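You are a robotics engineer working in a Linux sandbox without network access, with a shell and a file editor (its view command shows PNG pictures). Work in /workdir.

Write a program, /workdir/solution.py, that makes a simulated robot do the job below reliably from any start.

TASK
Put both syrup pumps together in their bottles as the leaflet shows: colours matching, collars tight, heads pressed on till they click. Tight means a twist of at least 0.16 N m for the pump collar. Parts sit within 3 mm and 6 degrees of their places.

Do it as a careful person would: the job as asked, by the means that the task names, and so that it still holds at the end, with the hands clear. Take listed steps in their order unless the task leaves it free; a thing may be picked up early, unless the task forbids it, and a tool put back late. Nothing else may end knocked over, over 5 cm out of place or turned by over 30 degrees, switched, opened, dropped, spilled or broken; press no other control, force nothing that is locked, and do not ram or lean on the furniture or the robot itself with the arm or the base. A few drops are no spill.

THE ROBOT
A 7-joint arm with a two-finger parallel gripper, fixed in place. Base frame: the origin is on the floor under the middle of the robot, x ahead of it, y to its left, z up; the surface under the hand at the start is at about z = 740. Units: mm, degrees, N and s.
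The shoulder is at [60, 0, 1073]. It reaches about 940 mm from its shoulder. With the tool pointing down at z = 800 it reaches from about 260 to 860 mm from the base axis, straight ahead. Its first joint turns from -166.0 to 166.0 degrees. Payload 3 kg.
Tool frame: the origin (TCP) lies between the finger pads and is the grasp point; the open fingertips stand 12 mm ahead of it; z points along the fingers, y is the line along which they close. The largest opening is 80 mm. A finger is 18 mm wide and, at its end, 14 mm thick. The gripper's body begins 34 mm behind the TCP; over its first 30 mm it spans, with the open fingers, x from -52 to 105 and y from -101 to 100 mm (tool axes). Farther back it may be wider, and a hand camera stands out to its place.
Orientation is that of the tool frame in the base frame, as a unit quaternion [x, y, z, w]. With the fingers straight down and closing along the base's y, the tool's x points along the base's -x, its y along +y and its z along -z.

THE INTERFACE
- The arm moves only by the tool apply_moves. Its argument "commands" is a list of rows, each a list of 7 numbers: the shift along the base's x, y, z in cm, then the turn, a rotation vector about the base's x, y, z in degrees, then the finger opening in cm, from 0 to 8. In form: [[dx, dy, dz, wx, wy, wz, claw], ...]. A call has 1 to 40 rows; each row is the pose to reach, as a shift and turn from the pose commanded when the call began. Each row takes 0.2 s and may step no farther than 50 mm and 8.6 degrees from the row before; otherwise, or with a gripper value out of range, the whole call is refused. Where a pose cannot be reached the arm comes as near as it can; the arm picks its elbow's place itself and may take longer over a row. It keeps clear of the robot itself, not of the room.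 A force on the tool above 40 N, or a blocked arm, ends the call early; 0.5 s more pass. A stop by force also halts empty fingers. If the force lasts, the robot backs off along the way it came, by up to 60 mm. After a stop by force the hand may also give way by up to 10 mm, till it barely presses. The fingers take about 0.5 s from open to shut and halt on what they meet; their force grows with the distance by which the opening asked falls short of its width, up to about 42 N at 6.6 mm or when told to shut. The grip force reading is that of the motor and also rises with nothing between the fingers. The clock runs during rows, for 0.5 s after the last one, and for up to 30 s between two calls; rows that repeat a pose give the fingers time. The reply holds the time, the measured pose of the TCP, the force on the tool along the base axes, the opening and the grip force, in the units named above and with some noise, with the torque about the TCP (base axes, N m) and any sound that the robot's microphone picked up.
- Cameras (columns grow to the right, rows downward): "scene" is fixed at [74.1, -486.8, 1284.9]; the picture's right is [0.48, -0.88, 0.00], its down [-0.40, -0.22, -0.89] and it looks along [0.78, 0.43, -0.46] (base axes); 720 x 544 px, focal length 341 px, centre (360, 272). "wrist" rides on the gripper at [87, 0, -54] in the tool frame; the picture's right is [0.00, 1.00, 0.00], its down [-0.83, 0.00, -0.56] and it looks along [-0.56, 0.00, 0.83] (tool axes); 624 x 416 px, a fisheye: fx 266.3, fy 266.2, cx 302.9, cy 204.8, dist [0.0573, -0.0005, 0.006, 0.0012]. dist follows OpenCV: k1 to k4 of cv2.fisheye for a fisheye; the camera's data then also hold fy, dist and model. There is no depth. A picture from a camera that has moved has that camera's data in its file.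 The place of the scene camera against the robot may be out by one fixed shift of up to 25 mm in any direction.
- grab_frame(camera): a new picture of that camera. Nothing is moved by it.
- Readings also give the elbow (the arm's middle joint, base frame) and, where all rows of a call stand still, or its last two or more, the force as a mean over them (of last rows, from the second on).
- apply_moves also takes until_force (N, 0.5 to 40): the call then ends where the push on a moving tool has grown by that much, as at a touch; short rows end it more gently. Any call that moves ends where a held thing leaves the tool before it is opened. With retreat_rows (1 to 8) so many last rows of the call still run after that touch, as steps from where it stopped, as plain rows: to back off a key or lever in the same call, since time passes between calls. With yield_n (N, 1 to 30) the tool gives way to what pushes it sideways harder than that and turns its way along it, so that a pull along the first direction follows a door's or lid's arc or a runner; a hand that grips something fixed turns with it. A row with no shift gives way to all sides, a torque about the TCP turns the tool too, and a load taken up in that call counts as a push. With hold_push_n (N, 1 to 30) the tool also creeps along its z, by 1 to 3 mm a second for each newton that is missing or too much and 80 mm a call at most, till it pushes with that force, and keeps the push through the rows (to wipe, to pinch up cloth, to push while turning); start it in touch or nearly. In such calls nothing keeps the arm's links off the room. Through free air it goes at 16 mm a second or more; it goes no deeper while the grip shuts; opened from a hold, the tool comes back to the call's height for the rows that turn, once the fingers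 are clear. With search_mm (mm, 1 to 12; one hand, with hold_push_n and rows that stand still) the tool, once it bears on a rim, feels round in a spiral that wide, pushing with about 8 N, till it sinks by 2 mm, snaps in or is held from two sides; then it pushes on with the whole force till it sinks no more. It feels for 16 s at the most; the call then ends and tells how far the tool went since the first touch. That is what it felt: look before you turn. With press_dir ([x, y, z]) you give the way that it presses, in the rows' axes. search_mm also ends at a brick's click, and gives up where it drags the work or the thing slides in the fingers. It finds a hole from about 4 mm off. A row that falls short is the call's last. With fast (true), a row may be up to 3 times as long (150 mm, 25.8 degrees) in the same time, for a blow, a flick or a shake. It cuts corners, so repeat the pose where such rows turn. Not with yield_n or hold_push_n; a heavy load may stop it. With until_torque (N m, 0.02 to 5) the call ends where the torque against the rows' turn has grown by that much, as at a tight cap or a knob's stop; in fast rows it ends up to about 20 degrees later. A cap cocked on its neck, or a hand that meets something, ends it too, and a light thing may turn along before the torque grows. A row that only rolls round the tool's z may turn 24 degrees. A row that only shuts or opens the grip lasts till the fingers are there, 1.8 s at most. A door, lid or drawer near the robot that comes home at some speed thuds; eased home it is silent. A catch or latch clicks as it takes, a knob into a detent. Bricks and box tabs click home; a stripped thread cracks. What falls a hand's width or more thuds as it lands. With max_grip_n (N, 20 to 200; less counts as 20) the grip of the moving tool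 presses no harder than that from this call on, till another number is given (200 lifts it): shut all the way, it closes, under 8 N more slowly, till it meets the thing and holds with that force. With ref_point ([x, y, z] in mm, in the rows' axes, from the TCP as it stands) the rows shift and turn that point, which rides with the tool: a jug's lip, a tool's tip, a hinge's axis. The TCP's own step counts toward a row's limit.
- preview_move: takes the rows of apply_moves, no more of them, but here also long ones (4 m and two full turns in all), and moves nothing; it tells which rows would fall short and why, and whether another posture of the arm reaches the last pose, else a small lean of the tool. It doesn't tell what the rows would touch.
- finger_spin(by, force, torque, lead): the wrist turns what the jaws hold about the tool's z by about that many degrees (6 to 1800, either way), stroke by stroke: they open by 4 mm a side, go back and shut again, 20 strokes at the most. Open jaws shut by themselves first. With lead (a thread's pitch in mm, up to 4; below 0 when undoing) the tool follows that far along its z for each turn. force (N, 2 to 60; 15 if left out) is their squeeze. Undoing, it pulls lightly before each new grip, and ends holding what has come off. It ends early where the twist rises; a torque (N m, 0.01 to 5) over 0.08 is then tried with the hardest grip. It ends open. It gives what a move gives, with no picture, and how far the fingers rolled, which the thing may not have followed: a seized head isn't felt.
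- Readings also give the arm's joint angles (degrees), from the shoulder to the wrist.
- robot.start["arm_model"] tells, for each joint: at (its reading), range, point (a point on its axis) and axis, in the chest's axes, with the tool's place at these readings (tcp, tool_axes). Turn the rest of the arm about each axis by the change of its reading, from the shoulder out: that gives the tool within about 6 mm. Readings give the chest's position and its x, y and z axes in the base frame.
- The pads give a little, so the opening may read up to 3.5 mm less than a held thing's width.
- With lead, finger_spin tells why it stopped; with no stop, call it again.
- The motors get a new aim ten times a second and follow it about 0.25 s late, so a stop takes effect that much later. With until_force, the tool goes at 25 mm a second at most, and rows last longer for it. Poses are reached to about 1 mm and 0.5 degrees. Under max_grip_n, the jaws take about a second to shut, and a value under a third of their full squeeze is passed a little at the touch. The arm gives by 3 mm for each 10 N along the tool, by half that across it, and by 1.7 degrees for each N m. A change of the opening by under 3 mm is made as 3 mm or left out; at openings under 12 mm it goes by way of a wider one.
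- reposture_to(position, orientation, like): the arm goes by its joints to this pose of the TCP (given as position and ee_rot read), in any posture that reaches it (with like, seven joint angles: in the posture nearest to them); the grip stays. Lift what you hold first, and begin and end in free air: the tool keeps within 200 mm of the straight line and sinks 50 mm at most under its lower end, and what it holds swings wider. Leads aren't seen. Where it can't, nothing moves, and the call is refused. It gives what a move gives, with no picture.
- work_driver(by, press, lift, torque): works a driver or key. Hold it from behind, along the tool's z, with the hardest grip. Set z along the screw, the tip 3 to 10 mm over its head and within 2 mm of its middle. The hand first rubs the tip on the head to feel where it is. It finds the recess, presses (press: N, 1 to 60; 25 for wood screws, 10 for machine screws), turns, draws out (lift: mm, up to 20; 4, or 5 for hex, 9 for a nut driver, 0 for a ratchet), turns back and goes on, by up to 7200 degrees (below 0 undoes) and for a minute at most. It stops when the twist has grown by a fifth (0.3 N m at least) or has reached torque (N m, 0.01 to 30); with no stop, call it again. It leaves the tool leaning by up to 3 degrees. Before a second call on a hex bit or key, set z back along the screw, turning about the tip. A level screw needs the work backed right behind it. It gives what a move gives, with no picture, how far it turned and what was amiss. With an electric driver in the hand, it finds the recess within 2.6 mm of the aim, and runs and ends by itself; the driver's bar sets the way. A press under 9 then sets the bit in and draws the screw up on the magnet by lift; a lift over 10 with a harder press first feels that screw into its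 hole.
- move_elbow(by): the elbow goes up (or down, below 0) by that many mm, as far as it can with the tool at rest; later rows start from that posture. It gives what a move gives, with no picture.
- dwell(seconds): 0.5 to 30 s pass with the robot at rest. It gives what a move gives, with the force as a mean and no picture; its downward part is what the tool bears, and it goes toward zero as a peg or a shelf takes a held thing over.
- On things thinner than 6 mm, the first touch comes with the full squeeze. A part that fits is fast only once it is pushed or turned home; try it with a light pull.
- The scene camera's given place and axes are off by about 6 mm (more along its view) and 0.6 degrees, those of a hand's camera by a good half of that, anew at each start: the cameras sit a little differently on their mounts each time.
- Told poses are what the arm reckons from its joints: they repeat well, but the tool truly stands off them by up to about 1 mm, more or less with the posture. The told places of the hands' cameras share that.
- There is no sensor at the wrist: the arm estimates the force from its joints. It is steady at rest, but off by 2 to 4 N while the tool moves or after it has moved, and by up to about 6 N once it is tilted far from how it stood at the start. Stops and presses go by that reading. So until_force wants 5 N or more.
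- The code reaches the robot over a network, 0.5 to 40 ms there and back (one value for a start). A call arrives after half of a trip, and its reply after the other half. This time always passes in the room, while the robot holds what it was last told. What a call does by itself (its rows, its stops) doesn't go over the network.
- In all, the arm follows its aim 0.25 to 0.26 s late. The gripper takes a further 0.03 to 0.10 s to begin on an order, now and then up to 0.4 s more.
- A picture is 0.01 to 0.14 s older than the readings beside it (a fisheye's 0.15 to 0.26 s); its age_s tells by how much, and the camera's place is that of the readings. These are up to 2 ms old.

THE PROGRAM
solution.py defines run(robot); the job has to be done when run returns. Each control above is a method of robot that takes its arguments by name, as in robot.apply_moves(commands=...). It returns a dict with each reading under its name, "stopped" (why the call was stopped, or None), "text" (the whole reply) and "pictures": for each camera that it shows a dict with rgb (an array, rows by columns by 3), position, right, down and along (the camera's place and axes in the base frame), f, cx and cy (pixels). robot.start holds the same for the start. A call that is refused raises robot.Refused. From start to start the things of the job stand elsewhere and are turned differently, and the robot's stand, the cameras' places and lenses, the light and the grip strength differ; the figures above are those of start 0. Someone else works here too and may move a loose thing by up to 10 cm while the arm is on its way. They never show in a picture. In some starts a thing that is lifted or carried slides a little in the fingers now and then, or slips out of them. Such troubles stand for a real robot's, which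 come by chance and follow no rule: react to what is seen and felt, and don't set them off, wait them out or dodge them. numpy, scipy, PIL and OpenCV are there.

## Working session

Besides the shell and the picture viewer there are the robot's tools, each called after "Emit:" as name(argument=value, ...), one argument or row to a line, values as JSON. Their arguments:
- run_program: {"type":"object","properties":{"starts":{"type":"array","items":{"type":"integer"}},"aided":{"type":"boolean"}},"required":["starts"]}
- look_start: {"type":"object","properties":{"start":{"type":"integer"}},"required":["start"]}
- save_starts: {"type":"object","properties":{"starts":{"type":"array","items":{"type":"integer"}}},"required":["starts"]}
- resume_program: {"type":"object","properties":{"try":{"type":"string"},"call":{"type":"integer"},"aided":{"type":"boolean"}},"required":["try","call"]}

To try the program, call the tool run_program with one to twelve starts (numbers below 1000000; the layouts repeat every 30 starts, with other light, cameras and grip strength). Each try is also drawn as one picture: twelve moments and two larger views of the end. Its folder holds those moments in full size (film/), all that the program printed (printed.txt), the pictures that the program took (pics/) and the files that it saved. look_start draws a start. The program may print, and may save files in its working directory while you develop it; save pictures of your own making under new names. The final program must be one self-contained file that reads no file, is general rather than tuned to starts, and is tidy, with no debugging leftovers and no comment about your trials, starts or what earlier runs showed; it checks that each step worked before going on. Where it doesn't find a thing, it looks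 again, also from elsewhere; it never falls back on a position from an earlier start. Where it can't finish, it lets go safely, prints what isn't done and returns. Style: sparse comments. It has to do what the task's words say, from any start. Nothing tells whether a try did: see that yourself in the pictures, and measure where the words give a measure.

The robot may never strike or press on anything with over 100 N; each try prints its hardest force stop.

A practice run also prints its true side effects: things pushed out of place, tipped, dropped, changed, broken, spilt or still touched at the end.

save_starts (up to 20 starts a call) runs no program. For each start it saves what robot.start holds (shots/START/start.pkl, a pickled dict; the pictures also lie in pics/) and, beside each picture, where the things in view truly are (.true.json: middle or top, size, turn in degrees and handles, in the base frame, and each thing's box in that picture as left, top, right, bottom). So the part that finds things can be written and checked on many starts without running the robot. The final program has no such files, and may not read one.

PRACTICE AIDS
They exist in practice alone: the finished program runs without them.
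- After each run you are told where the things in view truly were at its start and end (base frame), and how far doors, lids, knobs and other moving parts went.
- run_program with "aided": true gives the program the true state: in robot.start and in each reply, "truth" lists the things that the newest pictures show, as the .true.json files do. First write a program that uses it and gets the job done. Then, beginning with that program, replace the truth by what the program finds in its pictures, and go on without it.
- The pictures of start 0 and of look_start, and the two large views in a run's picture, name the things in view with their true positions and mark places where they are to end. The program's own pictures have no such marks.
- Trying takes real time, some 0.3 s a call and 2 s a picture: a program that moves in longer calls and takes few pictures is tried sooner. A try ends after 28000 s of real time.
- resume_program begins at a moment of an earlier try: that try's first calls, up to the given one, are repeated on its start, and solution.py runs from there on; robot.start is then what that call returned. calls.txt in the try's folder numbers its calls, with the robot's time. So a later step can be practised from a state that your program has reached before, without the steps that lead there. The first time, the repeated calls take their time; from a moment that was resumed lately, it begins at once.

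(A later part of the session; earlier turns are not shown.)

```bash
cd /workdir; cat dev/c_arm.py dev/z_log.py
```

```text
# ---------------------------------------------------------------- arm

class Kinematics:
    def __init__(self, start):
        model, axes = start["arm_model"], np.array(start["chest axes"])
        self.at, self.limits = np.array(model["at"]), np.array(model["range"])
        self.points = start["chest position"] + np.array(model["point"]) @ axes
        self.axes = unit(np.array(model["axis"]) @ axes)
        self.tcp = start["chest position"] + np.array(model["tcp"]) @ axes
        self.rot = Rotation.from_matrix((np.array(model["tool_axes"]) @ axes).T).as_matrix()
        self.shoulder = self.points[0]

    def forward(self, q):
        """Tool positions and rotations, joint points and joint axes for rows of joint angles."""
        rot, shift = np.tile(np.eye(3), (len(q), 1, 1)), np.zeros((len(q), 3))
        points, axes = [], []
        for point, axis, angle in zip(self.points, self.axes, (q - self.at).T):
            points.append(rot @ point + shift)
            axes.append(rot @ axis)
            rot = rot @ turn(angle[:, None] * axis)
            shift = points[-1] - rot @ point
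        return rot @ self.tcp + shift, rot @ self.rot, np.stack(points, 1), np.stack(axes, 1)

    def toward(self, q, pos, rot):
        """How far the tool misses some poses, the Jacobians and their inverses."""
        p, r, points, axes = self.forward(q)
        miss = np.hstack([(pos - p) / 300, np.radians(turn_of(rot @ r.transpose(0, 2, 1)))])
        jac = np.concatenate([np.cross(axes, p[:, None] - points) / 300, axes], 2)
        return miss, jac, jac @ np.linalg.inv(jac.transpose(0, 2, 1) @ jac + 2e-4 * np.eye(6))

    def spare(self, q):
        return np.minimum(q - self.limits[:, 0], self.limits[:, 1] - q).min(1)

    def solve(self, pos, rot, roll=None):
        """Elbow-up joint angles, and the degrees that they have to spare (below 0: out of reach)."""
        q = np.tile([0.0, 20, 0, 100, 0, 60, 0], (len(pos), 1))
        q[:, 0] = heading(pos - 150 * rot[:, :, 2] - self.shoulder)
        low, high = self.limits.T.copy()
        low[3], low[6], high[6] = 30, -1e3, 1e3
        q[:, 6] = turn_of(self.forward(q)[1].transpose(0, 2, 1) @ rot)[:, 2]
        for step in range(28):
            miss, jac, inverse = self.toward(q, pos, rot)
            wish = np.zeros_like(q)
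            if step < 20:
                wish[:, 2] = -0.5 * q[:, 2]
                wish = np.radians(wish + np.maximum(low + 15 - q, 0) - np.maximum(q - high + 15, 0))
            miss_left = miss - (wish[:, None] @ jac)[:, 0]
            change = np.degrees((inverse @ miss_left[..., None])[..., 0] + wish)
            q = np.clip(q + change / np.maximum(1, np.abs(change).max(1, keepdims=True) / 20), low, high)
        roll = self.limits[6].mean() if roll is None else roll
        q[:, 6] = roll + wrap(q[:, 6] - roll)
        return q, np.where(norm(miss) < 0.002, np.minimum(self.spare(q), q[:, 3] - 30), -1.0)

    def drift(self, q, pos, rot):
        """The postures that the arm takes by itself along a row of poses."""
        postures = [q]
        for p, r in zip(pos, rot):
            miss, _, inverse = self.toward(postures[-1][None], p, r)
            postures.append(postures[-1] + np.degrees(inverse[0] @ miss[0]))
        return np.array(postures[1:])


def hand_boxes(opening, camera=True, fingers=True):
    """Centres and half sizes of boxes round the hand in the tool frame, with room to spare."""
    w = opening / 2
    boxes = [(-20.5, 20.5, -104, 104, -80, -32), (-33, 33, -106, 106, -130, -72)]
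    if camera:
        boxes += [(-55, -20, -22, 22, -95, -42), (72, 116, -19, 19, -90, -43), (25, 90, -12, 12, -104, -62)]
    if fingers:
        for a, b, z0, z1, x in ((w, w + 15, -9, 12.5, 10), (w + 8, w + 22, -17, -7, 11), (w + 3, w + 29, -34, -16, 12)):
            boxes += [(-x, x, a, b, z0, z1), (-x, x, -b, -a, z0, z1)]
    boxes = np.array(boxes, float).reshape(-1, 3, 2)
    return boxes.mean(2), (boxes[..., 1] - boxes[..., 0]) / 2


def box_gap(cloud, pos, rot, centres, halves, far):
    """Per tool pose, the distance of boxes that ride on the tool from a cloud of points."""
    low, high = (centres - halves).min(0) - far, (centres + halves).max(0) + far
    reach = norm(np.maximum(-low, high))
    cloud = cloud[((cloud > pos.min(0) - reach) & (cloud < pos.max(0) + reach)).all(1)]
    cloud = np.vstack([cloud, [0, 0, 0]]).astype(np.float32)[None]
    centres, halves = (v.T[..., None].astype(np.float32) for v in (centres, halves))
    gap = np.full(len(pos), far)
    for i, (p, r) in enumerate(zip(pos, rot)):
        near = cv2.transform(cloud, np.column_stack([r.T, -p @ r]))
        x, y, z = np.abs(near[cv2.inRange(near, low, high) > 0].T.copy()[:, None] - centres) - halves
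        gap[i] = np.maximum(np.maximum(x, y), z).min(initial=far)
    return gap


class Room:
    """What stands on the table, for keeping clear of it."""

    def __init__(self, start):
        self.kin, self.lens = Kinematics(start), np.array(start["pictures"]["scene"]["position"])
        self.board = self.tray = self.plate = self.leaflet = None
        self.stacks, self.holders, self.loose, self.last_seen = {}, [], [], {}

    @property
    def slabs(self):
        return [slab for slab in (self.plate, self.tray, self.board) if slab is not None]

    @property
    def things(self):
        return [t for stack in self.stacks.values() for t in stack] + self.holders + self.loose

    @property
    def bottles(self):
        return [stack[0] for stack in self.stacks.values()]

    def set_stand(self, bottles):
        """Puts the bottles in new places; what is fitted in them goes along."""
        for new in bottles:
            old, *fitted = self.stacks.get(new.colour, [new])
            fitted = [t.carried(new.pos - old.pos, new.rot @ old.rot.T, old.pos) for t in fitted]
            self.stacks[new.colour] = [new, *fitted]
        self.plate = Slab(*stand_pose(bottles), (240, 120), TRAY)

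    def set_board(self, board):
        self.board, self.holders = board, holders(board)

    def forget(self, part):
        self.loose = [t for t in self.loose if t is not part]
        self.last_seen[part.kind, part.colour] = part.middle

    @contextlib.contextmanager
    def without(self, part):
        self.loose.remove(part)
        try:
            yield
        finally:
            self.loose.append(part)

    def besides(self, *things):
        return [t for t in self.things if t not in things]

    def floor(self, points, margin=0.0):
        z = np.full(points.shape[:-1], TABLE)
        for slab in self.slabs:
            z = np.where(slab.outside(points) < margin, slab.top, z)
        return z

    def points(self, skip=()):
        parts = [t.skin() for t in self.besides(*skip)] + [self.lens + 25 * np.vstack([np.eye(3), -np.eye(3)])]
        if self.leaflet is not None:
            parts += [leaflet_skin(self.leaflet), self.tray.rim(4) + 9 * UP, self.board.rim(4)]
        return np.concatenate(parts)

    def height(self, pos, rot, opening, held=None):
        """Per pose, how high the hand and its load are over the table."""
        centres, halves = hand_boxes(opening)
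        corners = (centres[:, None] + halves[:, None] * list(itertools.product((-1, 1), repeat=3))).reshape(-1, 3)
        if held is not None:
            corners = np.vstack([corners, held.skin()[::7]])
        corners = corners @ rot.transpose(0, 2, 1) + pos[:, None]
        return (corners[..., 2] - self.floor(corners, 1.0)).min(1)

    def hand_gap(self, pos, rot, opening, skip=(), held=None, far=30.0):
        """Per pose, the distance of the hand and its load from all things."""
        centres, halves = hand_boxes(opening)
        if held is not None:
            radius, height = np.array([(r, h) for r, a, b in held.shape.solid
                                       for h in np.linspace(a, b, int((b - a) / 12) + 2)]).T
            centres = np.vstack([centres, held.at(height)])
            halves = np.vstack([halves, np.outer(radius + 28 * (held.kind == "head"), np.ones(3))])
        return box_gap(self.points(skip), pos, rot, centres, halves, far)

    def arm_gap(self, q):
        """Per posture, the distance of wrist and forearm from all things and the table."""
        pos, rot, joints, axes = self.kin.forward(q)
        wrist, elbow, z = joints[:, 5], joints[:, 3], rot[:, :, 2]
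        back = axes[:, 4] * np.sign(((elbow - wrist) * axes[:, 4]).sum(1, keepdims=True))
        balls = [(pos - 140 * z, 56), (pos - 200 * z, 56), (pos - 245 * z, 52), (pos + rot @ [-45, -45, -140], 40)]
        balls += [(wrist + t * back, 60) for t in (0, 190, 250, 310)]
        for side in (-1, 1):
            balls += [(wrist + 75 * side * axes[:, 5] + t * back, r) for t, r in ((0, 58), (70, 50), (130, 50))]
            balls += [(elbow + 52 * side * axes[:, 3], 62), ((elbow + wrist + 310 * back) / 2 + 30 * side * axes[:, 3], 60)]
        cloud = self.points()
        cloud = cloud[cloud[:, 2] > 790][::2]
        gaps = []
        for centre, radius in balls:
            squares = (centre ** 2).sum(1)[:, None] + (cloud ** 2).sum(1) - 2 * centre @ cloud.T
            gaps.append(np.minimum(np.sqrt(np.abs(squares.min(1))), centre[:, 2] - 780) - radius)
        return np.min(gaps, 0)

    def gap(self, q, opening, held=None):
        pos, rot = self.kin.forward(q)[:2]
        return np.min([self.hand_gap(pos, rot, opening, held=held), self.height(pos, rot, opening, held),
                       self.arm_gap(q)], 0)

    def route(self, start, goal, opening, held=None):
        """Joint angles along a free way between two postures."""
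        ends = np.array([start, goal])
        pos, rot = self.kin.forward(ends)[:2]
        end_gap = self.gap(ends, opening, held)
        stops = [[start], [goal]]
        for side in (0, 1):
            inward = unit((self.kin.shoulder - pos[side]) * [1, 1, 0])
            rise, pull = grid([60, 130, 220, 320], [0, 40, 100])
            q, spare = self.kin.solve(pos[side] + rise[:, None] * UP + pull[:, None] * inward,
                                      np.tile(rot[side], (len(rise), 1, 1)), ends[side, 6])
            for h in np.unique(rise):
                stops[side] += list(q[(rise == h) & (spare > 2)][:1])
        best = (-np.inf, None)
        for i, j in sorted(itertools.product(range(len(stops[0])), range(len(stops[1]))), key=sum):
            knots = stops[0][:i + 1] + stops[1][j::-1]
            path = np.vstack([np.linspace(a, b, int((np.abs(b - a) / [2, 2, 3, 2, 5, 4, 6]).max()) + 2)[1:]
                              for a, b in zip(knots, knots[1:])])
            away = norm(self.kin.forward(path)[0][:, None] - pos)
            gap = self.gap(path, opening, held)
            slack = (gap - np.minimum(24, (end_gap + 0.15 * away).min(1))).min()
            if slack > -3:
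                return path
            if (gap > np.minimum(8, (end_gap + 0.05 * away).min(1)) - 3).all() and slack > best[0] + 1:
                best = (slack, path)
        if best[1] is None:
            raise Unreachable("no free way for the arm")
        return best[1]


class Arm:
    def __init__(self, robot, room):
        self.robot, self.room, self.kin = robot, room, room.kin
        self.held = self.grip = None
        self.read(robot.start)
        self.opening = min(80.0, self.width)

    def read(self, reply):
        self.reply = reply
        self.pos = np.array(reply["position"], float)
        self.rot = Rotation.from_quat(reply["ee_rot"]).as_matrix()
        self.aim = self.pos, self.rot
        self.q = np.array(reply["joint angles"], float)
        self.force = np.array(reply.get("mean force", reply["contact_force"]), float)
        self.width = reply["width"]
        if self.held is not None and self.width < min(self.grip - 3, 5):
            part, self.held = self.held.carried(self.pos, self.rot), None
            log("DROP", reply["stopped"], self.pos, self.width)
            self.room.last_seen[part.kind, part.colour] = part.middle
            raise Dropped(f"the {part} slipped out")
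        return reply["stopped"]

    def rows(self, poses, pressing=False, **options):
        """Runs one row for each pose; tells why they were stopped, if they were."""
        p0, r0 = self.aim
        commands = [[*map(float, (p - p0) / 10), *map(float, turn_of(r @ r0.T)), self.opening / 10] for p, r in poses]
        stopped = self.read(self.robot.apply_moves(commands=commands, **options))
        p, r = poses[-1]
        if not stopped and (pressing or norm(self.pos - p) < 2):
            # the commanded pose is not told, so its estimate is drawn toward the measured one
            trust = 0 if pressing else 0.25
            self.aim = p + trust * (self.pos - p), turn(trust * turn_of(self.rot @ r.T)) @ r
        log("  rows", len(poses), options or "", self.pos, "off", self.pos - p, "F", self.force, "w", self.width, "t", self.reply["clock"], (stopped or "")[:90], self.reply.get("heard", ""))
        return stopped

    def follow(self, poses, step=45.0, **options):
        """Moves through the poses and rests at the last."""
        fine, (p0, r0) = [], self.aim
        for p1, r1 in poses:
            swing = turn_of(r1 @ r0.T)
            n = int(max(norm(p1 - p0) / step, norm(swing) / 8) * 4) + 1
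            fine += [(p0 + (p1 - p0) * k / n, turn(swing * k / n) @ r0) for k in range(1, n + 1)]
            p0, r0 = p1, r1
        batch = []
        for pose, after in zip(fine, fine[1:] + [None]):
            p0, r0 = batch[-1] if batch else self.aim
            if after and norm(after[0] - p0) < step and norm(turn_of(after[1] @ r0.T)) < 8:
                continue
            batch.append(pose)
            if after is None or len(batch) >= 38 or norm(turn_of(pose[1] @ self.aim[1].T)) > 165:
                stopped = self.rows(batch if after else batch + [pose], **options)
                if stopped or norm(self.pos - pose[0]) > 12:
                    return stopped or "fell short"
                batch = []
        return None

    def line(self, pos, rot=None, **options):
        return self.follow([(np.array(pos, float), self.aim[1] if rot is None else rot)], **options)

    def shift(self, by, **options):
        return self.line(self.aim[0] + by, **options)

    def travel(self, pos, rot):
        """Goes to a pose by a free way; where the elbow would stray, it is set right in free air."""
        room, kin = self.room, self.kin
        goal, spare = kin.solve(pos[None], rot[None])
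        if spare[0] < 0:
            raise Unreachable("a place is out of reach")
        here, spare = kin.solve(self.pos[None], self.rot[None], self.q[6])
        width = self.opening if self.held is None else self.width
        path = room.route(here[0] if spare[0] > 0 else self.q, goal[0], width, self.held)
        while len(path):
            ps, rs = kin.forward(path)[:2]
            ps[-1], rs[-1] = pos, rot
            real, cut = kin.drift(self.q, ps, rs), len(path)
            astray = (room.arm_gap(real) < np.minimum(room.arm_gap(path), 45) - 7) | (kin.spare(real) < 2)
            astray |= np.abs(real - path)[:, 2] > 30
            if astray.any():
                free = np.flatnonzero(room.gap(path, width, self.held) > 20)
                cut = free[free <= astray.argmax()].max(initial=free.min(initial=cut))
            stopped = self.follow(list(zip(ps, rs))[:cut + 1])
            if stopped:
                self.rows([self.aim] * 2)
                raise Moved(f"the arm was held up ({stopped})")
            log("  travel planned", path[min(cut, len(path) - 1)].round(), "got", self.q.round(), "gap", room.arm_gap(self.q[None]))
            if cut < len(path):
                self.set_posture(path[cut])
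            path = path[cut + 1:]
        if norm(self.pos - pos) > 1.5:
            self.line(pos, rot)
        if norm(self.pos - pos) > 5 or norm(turn_of(rot @ self.rot.T)) > 3:
            raise Trouble("the arm fell short")

    def set_posture(self, q):
        pos, rot = self.aim
        with contextlib.suppress(self.robot.Refused):
            self.read(self.robot.reposture_to(position=pos.tolist(), like=q.tolist(),
                                              orientation=Rotation.from_matrix(rot).as_quat().tolist()))
        log("  posture", self.q.round(), self.pos - pos, self.reply["clock"], self.reply["stopped"])

    def fingers(self, opening, **options):
        self.opening = float(opening)
        return self.rows([self.aim] * 2, **options)




import pickle, traceback, sys
np.set_printoptions(precision=1, suppress=True, linewidth=220)
LOG, VIEWS, TRUTH, CALLS, T0 = [], [], [], [0], time.time()
def log(*a): LOG.append(' '.join('%.1f' % x if isinstance(x, (float, np.floating)) else str(x) for x in a))
def log_view(view, reply):
    if reply.get('truth') is not None: TRUTH[:] = reply['truth']
    VIEWS.append(dict(pic=view.lens, pos=view.pos, rot=view.rot, width=view.width, truth=list(TRUTH))); log('  view', len(VIEWS) - 1, 'real %.0f' % (time.time() - T0))
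def truth_of(p):
    c = p.middle + (15 * p.rot[:, 0] if p.kind == 'head' else 0)
    T = [t for t in TRUTH if p.kind in t['name'] and (p.colour or '') in t['name']]
    if not T: return ''
    t = min(T, key=lambda t: norm(c - t['centre'])); return 'err %s tilt %s yaw %s' % (c - t['centre'], t['tilt'], t['yaw'])
def log_held(p): VIEWS[-1]['held'] = (p.kind, p.pos, p.rot, p.colour)
ROOMS = []
def log_room(scout):
    r = scout.room; sl = lambda s: (s.centre, s.yaw, s.half * 2, s.top)
    ROOMS.append(dict(mount=scout.mount.copy(), gains=scout.gains.copy(), stand=stand_pose(r.bottles), board=sl(r.board), tray=sl(r.tray), leaflet=sl(r.leaflet), loose=[(t.kind, t.pos, t.rot, t.colour) for t in r.loose]))
class Counted:
    def __init__(s, r): s.r = r
    def __getattr__(s, n):
        f = getattr(s.r, n)
        if n in ('start', 'Refused'): return f
        def g(**k):
            CALLS[0] += 1; return f(**k)
        return g
_run = run
def run(robot):
    try: _run(Counted(robot))
    except BaseException:
        log(traceback.format_exc()); print(traceback.format_exc()[-900:])
    open('log.txt', 'w').write('\n'.join(LOG)); pickle.dump(dict(views=dict(enumerate(VIEWS)), start=robot.start, rooms=ROOMS), open('data.pkl', 'wb'))
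    print('\n'.join(l[:110] for l in LOG if any(k in l[:12] for k in ('TROUBLE', 'DROP', 'MEND', 'MOVE', 'SEARCH'))), 'real %.0f' % (time.time() - T0))
```

```bash
cd /workdir; cat dev/d_view.py dev/d_wfind.py
```

```text
# ---------------------------------------------------------------- pictures

def disc(size):
    return cv2.getStructuringElement(cv2.MORPH_ELLIPSE, (size, size))


def ramp(x, low, high):
    return np.clip((x - low) / (high - low), 0, 1)


def cue_of(thing):
    """The map in which a thing stands out."""
    return thing.colour or {"spring": "wire"}.get(thing.kind, "pale")


class View:
    """A picture of the hand camera. All views share the mount's error and the white balance."""

    def __init__(self, picture, pos, rot, width, mount, gains):
        self.lens, self.rgb, self.mount, self.gains = picture, picture["rgb"], mount, gains
        self.axes = np.array([picture["right"], picture["down"], picture["along"]]).T
        self.pos, self.rot, self.width, self.maps = pos, rot, width, {}

    @property
    def eye(self):
        return self.pos + self.rot @ (CAMERA + self.mount[:3])

    def bend(self, angle):
        k, t = self.lens["dist"], angle * angle
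        return angle * (1 + t * (k[0] + t * (k[1] + t * (k[2] + t * k[3]))))

    def project(self, points):
        x, y, z = np.moveaxis((points - self.eye) @ (self.axes @ turn(self.mount[3:])), -1, 0)
        r = np.hypot(x, y) + 1e-9
        scale = self.bend(np.minimum(np.arctan2(r, z), 1.6)) / r
        return np.stack([self.lens["f"] * scale * x + self.lens["cx"],
                         self.lens["fy"] * scale * y + self.lens["cy"]], -1)

    def rays(self):
        """The sight line of every second pixel."""
        v, u = np.mgrid[0.5:self.rgb.shape[0]:2, 0.5:self.rgb.shape[1]:2]
        x, y = (u - self.lens["cx"]) / self.lens["f"], (v - self.lens["cy"]) / self.lens["fy"]
        r, table = np.hypot(x, y) + 1e-9, np.linspace(0, 1.5, 60)
        angle = np.interp(r, self.bend(table), table)
        rays = np.stack([np.sin(angle) * x / r, np.sin(angle) * y / r, np.cos(angle)], -1)
        return rays @ (self.axes @ turn(self.mount[3:])).T

    def clear(self, things=(), leaflet=None):
        """The pixels that show neither the hand nor one of the things."""
        rays, eye = self.rays(), self.eye
        free = rays @ self.axes[:, 2] > 0.52
        centres, halves = hand_boxes(self.width, camera=False)
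        start, inverse = (eye - self.pos) @ self.rot, (1 / (rays @ self.rot + 1e-9)).astype(np.float32)
        for low, high in zip(centres - halves - start, centres + halves - start):
            a, b = inverse * low.astype(np.float32), inverse * high.astype(np.float32)
            free &= np.maximum(np.minimum(a, b).max(-1), 0) >= np.maximum(a, b).min(-1)
        for thing in things:
            sight = thing.middle - eye
            near = rays @ sight > np.sqrt(max(sight @ sight - 85 ** 2, 0))
            free[near] &= ~thing.blocks(eye, eye + 100 * rays[near], 1.5 + norm(sight) / 150, 99)
        free = np.kron(free, np.ones((2, 2), np.uint8))
        if leaflet is not None:
            edge = leaflet_edges(leaflet, 6)[0]
            cv2.fillPoly(free, [self.project(edge).astype(np.int32)], 0)
        return cv2.erode(free, disc(5), borderValue=0) > 0

    def map(self, name):
        if name not in self.maps:
            self.maps[name] = self.make_map(name).astype(np.float32)
        return self.maps[name]

    def make_map(self, name):
        if name == "open":
            return self.clear()
        if name == "light":
            return np.log(self.rgb.mean(2) + 25)
        rgb = cv2.GaussianBlur(self.rgb.astype(np.float32), (0, 0), 0.7)
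        if name == "lab":
            return cv2.cvtColor(rgb / 255, cv2.COLOR_RGB2Lab)
        r, g, b = np.moveaxis(rgb * self.gains, -1, 0)
        if name == "wire":
            light = cv2.GaussianBlur(self.map("light"), (0, 0), 0.7)
            fine = cv2.morphologyEx(light, cv2.MORPH_CLOSE, disc(9)) - cv2.morphologyEx(light, cv2.MORPH_OPEN, disc(9))
            fine = cv2.morphologyEx(cv2.morphologyEx(fine, cv2.MORPH_CLOSE, disc(3)), cv2.MORPH_OPEN, disc(7))
            tint = cv2.GaussianBlur(np.ptp([r, g, b], axis=0) / (r + g + b + 20), (0, 0), 1)
            return 0.6 * ramp(fine, 0.04, 0.25) + 0.6 * ramp(-tint, -0.17, -0.05)
        if name == "pale":
            return np.log(np.minimum(np.minimum(r, g), b) + 20) / 0.3
        red = ramp((r - g) / (r + g + 14), 0.22, 0.42)
        return {"red": red,
                "green": ramp((g - np.maximum(r, b)) / (g + np.maximum(r, b) + 14), 0.08, 0.24),
                "blue": ramp((b - r) / (b + r + 14), 0.12, 0.28),
                "wood": ramp((r - b) / (r + b + 14), 0.05, 0.18) * (1 - red)}[name]

    def masked(self, name, things=(), leaflet=None):
        """A map with blanks where the hand or the things are."""
        return np.where(self.clear(things, leaflet), self.map(name), np.nan).astype(np.float32)


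def pick(image, pixels):
    u, v = np.moveaxis(np.rint(pixels).astype(int), -1, 0)
    return image[np.clip(v, 0, image.shape[0] - 1), np.clip(u, 0, image.shape[1] - 1)]


def leaflet_edges(slab, spare=0):
    """Points round the leaflet's face, and the outward direction at each."""
    corners = slab.at(np.array([93, 93, -58, -58, 93]), (210 + spare) * np.array([-1, 1, 1, -1, -1]),
                      np.array([745 - spare, 745 - spare, 1003 + spare, 1003 + spare, 745 - spare]))
    points = np.vstack([np.linspace(a, b, 17)[:-1] for a, b in zip(corners, corners[1:])])
    return points, np.repeat(unit(np.roll(np.diff(corners, axis=0), 1, 0)), 16, 0)


class Match:
    """The edges in a picture that lie nearest to a thing's contour."""

    def __init__(self, view, thing, others, reach):
        eye = view.eye
        step = max(1.5, norm(thing.middle - eye) / 110)
        local, normals, shown, outline = (a[0] for a in thing.shape.contour(((eye - thing.pos) @ thing.rot)[None], step))
        wiry, by_colour = thing.kind == "spring", reach > 4 and thing.colour
        points, keep = local @ thing.rot.T + thing.pos, outline if wiry or by_colour else shown
        self.full = keep.sum()
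        keep = keep & (pick(view.map("open"), view.project(points)) > 0)
        for other in others:
            if norm(np.cross(unit(thing.middle - eye), other.middle - eye)) < 150:
                keep &= ~other.blocks(eye, points + 3 * unit(eye - points), 0.8)
        self.view, self.local, self.outline, points = view, local[keep], outline[keep], points[keep]
        self.count = len(points)
        if not self.count:
            return
        pixels = view.project(points)
        across = view.project(points + normals[keep] @ thing.rot.T) - pixels
        self.normals, window = unit(across), max(1.6, reach * np.median(norm(across)))
        s = np.arange(-int(2 * window) - 8, int(2 * window) + 9) / 2
        u, v = np.moveaxis(pixels[:, None] + s[:, None] * self.normals[:, None], -1, 0).astype(np.float32)
        profile = cv2.remap(view.map(thing.colour if by_colour else "lab"), u, v, cv2.INTER_CUBIC)
        if wiry:
            # coils have edges all over, so the outline is where the background begins
            ground = profile[:, s > window + 1]
            profile = ramp(norm((profile - ground.mean(1, keepdims=True)) * [0.6, 1, 1]), 2, 12)
            profile = np.maximum.accumulate(profile[:, ::-1], 1)[:, ::-1]
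            slope = -40 * ndimage.gaussian_filter1d(profile, 2, 1, order=1)
        elif by_colour:
            slope = -88 * ndimage.gaussian_filter1d(profile, 4, 1, order=1)
        else:
            slope = 2 * norm(ndimage.gaussian_filter1d(profile, 0.9, 1, order=1))
        peak = (slope[:, 1:-1] >= slope[:, :-2]) & (slope[:, 1:-1] > slope[:, 2:]) & (np.abs(s[1:-1]) <= window)
        worth = peak * np.sqrt(np.maximum(slope[:, 1:-1], 0)) * np.exp(-0.7 * (s[1:-1] / window) ** 2)
        k, rows = worth.argmax(1) + 1, np.arange(len(points))
        before, top, after = (slope[rows, k + d] for d in (-1, 0, 1))
        self.offset = s[k] + np.clip(0.25 * (before - after) / np.minimum(before - 2 * top + after, -1e-6), -0.25, 0.25)
        self.weight = ramp(top, 1.0, 5.0) * (worth.max(1) > 0)
        self.targets = pixels + self.offset[:, None] * self.normals
        self.scatter = max(0.5, window / 4, 0.9 * wiry)

    def miss(self, thing):
        pixels = self.view.project(self.local @ thing.rot.T + thing.pos)
        return ((pixels - self.targets) * self.normals).sum(1)


def fit(views, model, spread, others=(), reaches=(6, 4, 2.5, 1.5, 1)):
    """Fits model(x), a list of things, to the pictures; x is expected within its spread of zero."""
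    spread, x = np.array(spread, float), np.zeros(len(spread))
    for reach in reaches:
        things = model(x)
        matches = [(i, Match(view, thing, [t for t in (*things, *others) if t is not thing], reach))
                   for i, thing in enumerate(things) for view in views]
        matches = [(i, m) for i, m in matches if m.count]
        if not matches:
            break

        def miss(x):
            moved = model(x)
            return np.concatenate([m.miss(moved[i]) for i, m in matches])

        now = miss(x)
        weight, outline, scatter = (np.concatenate([getattr(m, name) * np.ones(m.count) for _, m in matches])
                                    for name in ("weight", "outline", "scatter"))
        # the last unknown is how far a bright outline bleeds
        jac = np.column_stack([(miss(x + 0.01 * step) - now) / 0.01 for step in np.diag(spread)] + [0.6 * outline])
        start, change = np.append(x / np.maximum(spread, 1e-9), 0), np.zeros(len(x) + 1)
        for _ in range(6):
            w = weight / (1 + ((now + jac @ change) / scatter) ** 2) / (5 * scatter ** 2)
            change = -np.linalg.solve(jac.T * w @ jac + np.eye(len(change)), jac.T * w @ now + start)
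        x = x + spread * change[:-1]
    return model(x)


def adjust(thing, views, shifts, turns, others=(), axes=np.eye(3), pivot=None, **options):
    """The thing's pose, free by about so many mm along the axes and degrees about them."""
    pivot = thing.middle if pivot is None else pivot
    return fit(views, lambda x: [thing.carried(axes @ x[:3], turn(axes @ x[3:]), pivot)], [*shifts, *turns],
               others, **options)[0]


def likeliest(guesses, views, shifts, turns, others=(), **options):
    """The support and the pose of the guess that adjusts best; the first clear one is taken."""
    best = (-1, None)
    for guess in guesses:
        thing = adjust(guess, views, shifts, turns, others, **options)
        best = max(best, (support([thing], views, others)[0], thing), key=lambda f: f[0])
        if best[0] > 0.8:
            break
    return best


def support(things, views, others=()):
    """The share of the things' contours that the pictures bear out, and the share that could show."""
    matches = [Match(view, thing, [t for t in (*things, *others) if t is not thing], 2.5)
               for thing in things for view in views]
    good = sum((m.weight * (np.abs(m.offset) < 2 * m.scatter - 0.3)).sum() for m in matches if m.count)
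    count = sum(m.count for m in matches)
    return good / (count + 5), count / (sum(m.full for m in matches) + 1e-9)


# ---------------------------------------------------------------- finding

def blur(image, size):
    """A Gaussian blur that passes over blanks."""
    known = np.isfinite(image).astype(np.float32)
    return cv2.GaussianBlur(np.nan_to_num(image), (0, 0), size) / (cv2.GaussianBlur(known, (0, 0), size) + 1e-6)


def from_above(views, images, centre, half, step, heights, spot=None):
    """The images merged into one plan of a square; with a spot size, only spots that large remain."""
    across = np.arange(-half, half + 1, step, dtype=float)
    points = np.stack(np.meshgrid(centre[0] + across, centre[1] + across, indexing="ij"), -1)
    total, count = 0, 1e-3
    for (view, image), z in itertools.product(zip(views, images), heights):
        layer = np.dstack([points, np.full(points.shape[:2], z)])
        value, distance = pick(image, view.project(layer)), norm(layer - view.eye)
        weight = np.isfinite(value) * ramp((view.eye[2] - z) / distance, 0.3, 0.6) * 300 / distance / len(heights)
        if spot:
            value = np.clip(blur(value, spot / step) - blur(value, 3.5 * spot / step), -0.3, 0.7)
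        total, count = total + weight * np.nan_to_num(value), count + weight
    return points, (total / (count + 0.15)).astype(np.float32)


def best_placing(points, plans, templates, yaws):
    """Where and how turned the templates, lists of offsets and weights, gather most from the plans."""
    step, best = points[1, 0, 0] - points[0, 0, 0], (-np.inf, None, None)
    for yaw in yaws:
        score = 0
        for plan, (offsets, weights) in zip(plans, templates):
            cells = np.rint((offsets @ about_z(yaw).T)[:, :2] / step).astype(int)
            size = np.abs(cells).max()
            kernel = np.zeros((2 * size + 1,) * 2, np.float32)
            np.add.at(kernel, tuple((cells + size).T), weights)
            score = score + cv2.filter2D(plan, -1, kernel, borderType=cv2.BORDER_CONSTANT)
        if score.max() > best[0]:
            best = (score.max(), points.reshape(-1, 2)[score.argmax()], yaw)
    return best


def find_stand(views, centre, half):
    plans = [from_above(views, [v.masked(colour) for v in views], centre, half, 5, (822,))
             for colour in ("red", "green")]
    ring = level(np.arange(0, 360, 15.0))
    templates = [(np.vstack([r * ring for r in (20, 32, 62)]) + [side, 0, 0], np.repeat([1, 1, -1], 24) / 96)
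                 for side in (-62, 62)]
    score, centre, yaw = best_placing(plans[0][0], [p for _, p in plans], templates, np.arange(0, 360, 4.0))
    log("stand", score, centre, yaw)
    return fit_stand(views, bottles_at(centre, yaw), 12) if score > 0.5 else None


def fit_stand(views, bottles, reach):
    centre, yaw = stand_pose(bottles)
    return fit(views, lambda x: bottles_at(centre + x[:2], yaw + x[2]), (reach, reach, reach / 2),
               reaches=reach * np.array([1, 0.7, 0.5, 0.4]))


def calibrate(views, bottles):
    """Finds the camera's mount together with the bottles."""
    (centre, yaw), mount = stand_pose(bottles), views[0].mount

    def model(x):
        mount[:] = x[:6]
        return bottles_at(centre + x[6:8], yaw + x[8])

    bottles = fit(views, model, (6, 6, 6, 0.4, 0.4, 0.4, 8, 8, 4), reaches=(14, 10, 7, 5, 4, 3, 2, 1.5, 1, 1))
    for view in views:
        view.maps.clear()
    return bottles


def find_slab(views, cue, top, centre):
    points, plan = from_above(views, [v.masked(cue) for v in views], centre, 600, 5, (top,))
    bands = [Slab((0, 0), 0, (300 + 2 * d, 280 + 2 * d), 0).rim(10) for d in (-40, -14, -5, 5, 14)]
    weights = np.concatenate([np.full(len(b), w / len(b) / 3) for b, w in zip(bands, (1, 1, 1, -1, -1))])
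    score, centre, yaw = best_placing(points, [plan], [(np.vstack(bands), weights)], np.arange(0, 180, 2.0))
    log("slab", cue, score, centre, yaw)
    return Slab(centre, yaw, (300, 280), top) if score > 0.35 else None


def fit_board(views, rough, turns=(0, 90, 180, 270)):
    """The board's exact place and its way round, by the holders on it."""
    found = []
    for yaw in rough.yaw + np.array(turns):
        fixed = fit(views, lambda x: holders(Slab(rough.centre[:2] + x[:2], yaw + x[2], (300, 280), BOARD)), (6, 6, 2),
                    reaches=(10, 7, 5, 3, 2))
        found.append((support(fixed, views)[0], len(found), fixed))
    log("board", [round(f[0], 2) for f in found])
    share, _, fixed = max(found)
    yaw = heading(fixed[0].pos - fixed[4].pos)
    centre = (fixed[0].pos + fixed[1].pos) / 2 - 80 * level(yaw)
    return Slab(centre, yaw, (300, 280), BOARD) if share > 0.35 else None


def find_leaflet(views, board, stand):
    """The leaflet stands behind the work, on the side of the board's tubes."""
    slopes = []
    for view in views:
        light = cv2.GaussianBlur(view.map("pale"), (0, 0), 1.2)
        slope = np.dstack([cv2.Sobel(light, -1, 1, 0), cv2.Sobel(light, -1, 0, 1)]) / 8
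        slopes.append(slope / (norm(slope)[..., None] + 0.08) * view.map("open")[..., None])
    centre = board.at(270.0, (np.append(stand, 0) - board.centre) @ level(board.yaw + 90), 0.0)
    yaw, score = board.yaw + 180, 0
    for half, step, swing in ((150, 5, 8), (8, 2, 2)):
        shifts = np.stack(grid(*[np.arange(-half, half + 1.0, step)] * 2, [0.0]), 1)
        found = []
        for a in yaw + np.linspace(-swing, swing, 9):
            points, outward = (v[16::2] for v in leaflet_edges(Slab(centre, a, (193, 420), 1005)))
            total, count = 0, 10
            for view, slope in zip(views, slopes):
                along = view.project(points + np.cross(outward, np.cross(outward[0], outward[8]))) - view.project(points)
                pixels = view.project(points + shifts[:, None])
                total = total + np.abs((pick(slope, pixels) * (unit(along)[:, ::-1] * [1, -1])).sum(-1)).sum(1)
                count = count + pick(view.map("open"), pixels).sum(1)
            found.append(((total / count).max(), a, (total / count).argmax()))
        score, yaw, i = max(found)
        centre = centre + shifts[i]
    log("leaflet", score)
    return Slab(centre, yaw, (193, 420), 1005) if score > 0.3 else None


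# size of the spot that a part makes, its height on the axis, and its axis' height when it lies
SPOTS = {"barrel": (8, -18, 13.5), "spring": (5, 15, 7.7), "plunger": (5, 22, 7.2), "collar": (12, 16.5, 21.5),
         "head": (10, 12, 17)}


def resting(room, kind, colour, place):
    """The ways in which a part may rest at a place, each as a list of poses."""
    _, height, lift = SPOTS[kind]
    ground = np.array([*place[:2], room.floor(place)])
    yaws = np.arange(0, 180 if kind == "spring" else 360, 6.0 if kind == "barrel" else 15.0)
    ways = [[Thing(kind, ground + lift * UP - height * level(a), about_z(a) @ about_y(90), colour) for a in yaws]]
    if kind != "barrel":
        ways.append([Thing(kind, ground, about_z(a), colour) for a in (yaws if kind == "head" else [0.0])])
    return ways


def search(views, images, poses, shifts):
    """Scores of the poses, each with its own shifts, by how much the part stands out along its outline."""
    pos, rot, shape = np.array([p.pos for p in poses]), np.array([p.rot for p in poses]), poses[0].shape
    middle = np.array([p.middle for p in poses])[:, None]
    total, count = 0, 0
    for view, image in zip(views, images):
        local, normals, _, outline = shape.contour(((view.eye - pos)[:, None] @ rot)[:, 0], 5.0)
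        distance = norm(middle[0, 0] - view.eye)
        moves = (view.project(middle + shifts) - view.project(middle))[:, :, None]
        inner, outer = (pick(image, view.project((local + d * normals) @ rot.transpose(0, 2, 1) + pos[:, None])[:, None]
                             + moves) for d in (-2.8, 2.2 + distance / 300))
        contrast = np.clip(inner - outer, -0.5, 1)
        weight = outline[:, None] / outline.sum(1)[:, None, None] * 300 / distance
        total = total + (weight * np.nan_to_num(contrast)).sum(2)
        count = count + (weight * np.isfinite(contrast)).sum(2)
    return total / (count + 0.4)


def best_pose(views, images, poses):
    kind = poses[0].kind
    along, across = grid(np.arange(-28.0, 29, 4) if kind == "barrel" else np.arange(-12.0, 13, 3), np.arange(-12.0, 13, 3))
    yaws = np.array([heading(p.axis) for p in poses])[:, None]
    shifts = along[:, None] * level(yaws) + across[:, None] * level(yaws + 90)
    scores = search(views, images, poses, shifts)
    i, j = np.unravel_index(scores.argmax(), scores.shape)
    part = poses[i].carried(shifts[i, j], np.eye(3))
    swings = [(0, 0)] if abs(part.axis[2]) > 0.7 else zip(*grid((-4, 0, 4), (-7, 0, 7)))
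    poses = [part.carried(0, about_z(a) @ turn(b * part.rot[:, 1]), part.at(SPOTS[kind][1])) for a, b in swings]
    shifts = np.stack(grid(*[np.arange(-4.5, 5, 1.5)] * 2, [-6.0, -3, 0, 3] if len(views) > 1 else [0.0]), 1)
    scores = search(views, images, poses, np.tile(shifts, (len(poses), 1, 1))) - np.abs(shifts[:, 2]) / 300
    i, j = np.unravel_index(scores.argmax(), scores.shape)
    return scores[i, j], poses[i].carried(shifts[j], np.eye(3))


def settle(room, part, views, others):
    """The exact pose of a part that rests on the table."""
    if abs(part.axis[2]) < 0.95:
        options = dict(shifts=(5, 5, 3), turns=(5, 5, 5), others=others, pivot=part.at(SPOTS[part.kind][1]))
        part = adjust(part, views, **options)
        slides = (0, -6, 6, -12, 12, -18, 18)[:7 if part.kind == "barrel" else 3]
        return likeliest([part.moved(part.at(s)) for s in slides], views, reaches=(4, 2.5, 1.5, 1), **options)[1]
    spin = (0, 0, 8 * (part.kind == "head"))
    part = adjust(part, views, (5, 5, 4 * (len(views) > 1)), spin, others)
    drops = room.floor(part.pos + 4 * level(np.arange(0, 360, 45.0))) - part.skin()[:, 2].min()
    return adjust(part.carried(drops[np.abs(drops).argmin()] * UP, np.eye(3)), views, (3, 3, 0), spin, others,
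                  reaches=(3, 2, 1))


def coils(view, spring):
    """How clearly a picture shows stripes of the spring's pitch on it."""
    side = heading((view.eye - spring.pos) @ spring.rot)
    a, h = np.meshgrid(side + np.arange(-60, 61, 12.0), np.arange(1, 29.1, 0.5), indexing="ij")
    pixels = view.project((7 * level(a) + h[..., None] * UP) @ spring.rot.T + spring.pos).astype(np.float32)
    light = cv2.remap(view.map("light"), pixels[..., 0], pixels[..., 1], cv2.INTER_CUBIC)
    light -= ndimage.gaussian_filter1d(light, 4, 1)
    return 1.4 * np.abs((light * np.exp(2j * np.pi * h / 4.5)).mean(1)).mean() / (light.std() + 0.02)


def clutter(view, barrel):
    """How much fine detail a picture shows in a barrel's mouth."""
    light = cv2.GaussianBlur(view.map("light"), (0, 0), 0.8) - cv2.GaussianBlur(view.map("light"), (0, 0), 2.5)
    r, a = grid(np.arange(1.0, 7), np.arange(0, 360, 10.0))
    return pick(light, view.project(barrel.at(14) + r[:, None] * level(a))).std()


def nearest_views(views, place, count=5):
    worth = [pick(v.map("open"), v.project(place)) / norm(v.eye - place) for v in views]
    return [views[i] for i in np.argsort(worth)[::-1][:count] if worth[i] > 0]


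class Hunt:
    """The search for one kind of part in some pictures."""

    def __init__(self, room, views, kind, colour, skip=()):
        self.room, self.views, self.kind, self.colour = room, views, kind, colour
        self.others = room.besides(*skip)
        cue = cue_of(Thing(kind, UP, None, colour))
        self.images = {v: v.masked(cue, self.others, room.leaflet) for v in views}

    def places(self, centre, half):
        """Where something like the part shows within a square, the likeliest first."""
        points, plan = from_above(self.views, self.images.values(), centre, half, 4, (754, 766), SPOTS[self.kind][0])
        plan[np.abs(norm(points - self.room.kin.shoulder[:2]) - 600) > 370] = 0
        peaks = (plan == ndimage.maximum_filter(plan, 7)) & (plan > 0.04)
        worth = plan[peaks] / (1 + (norm(points[peaks] - centre[:2]) / 400) ** 2)
        found = []
        for place in points[peaks][np.argsort(-worth)[:10]]:
            score, part = max(self.poses(np.append(place, 760)), key=lambda f: f[0], default=(0, None))
            if score > 0.15:
                found.append((score / (1 + (norm(place - centre[:2]) / 700) ** 2), part.at(SPOTS[self.kind][1])))
        return [place for _, place in sorted(found, key=lambda f: -f[0])]

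    def poses(self, place):
        views = nearest_views(self.views, place)
        return [best_pose(views, [self.images[v] for v in views], poses)
                for poses in resting(self.room, self.kind, self.colour, place) if views]

    def judge(self, place):
        """The part's likeliest pose at a place, and a mark for it: above 1 it is surely there."""
        best, poses, views = (0, None), self.poses(place), nearest_views(self.views, place)
        for score, part in poses:
            if score > 0.6 * max(s for s, _ in poses):
                part = settle(self.room, part, views, self.others)
                mark = score + support([part], views, self.others)[0] + 0.1 * (part.axis[2] > 0.9)
                if self.kind == "spring":
                    mark += np.mean([coils(view, part) for view in views[:2]]) - 0.1
                log("     judge", part, part.middle, part.axis * 10, "%.2f %.2f" % (score, mark))
                best = max(best, (mark, part), key=lambda f: f[0])
        return best
```

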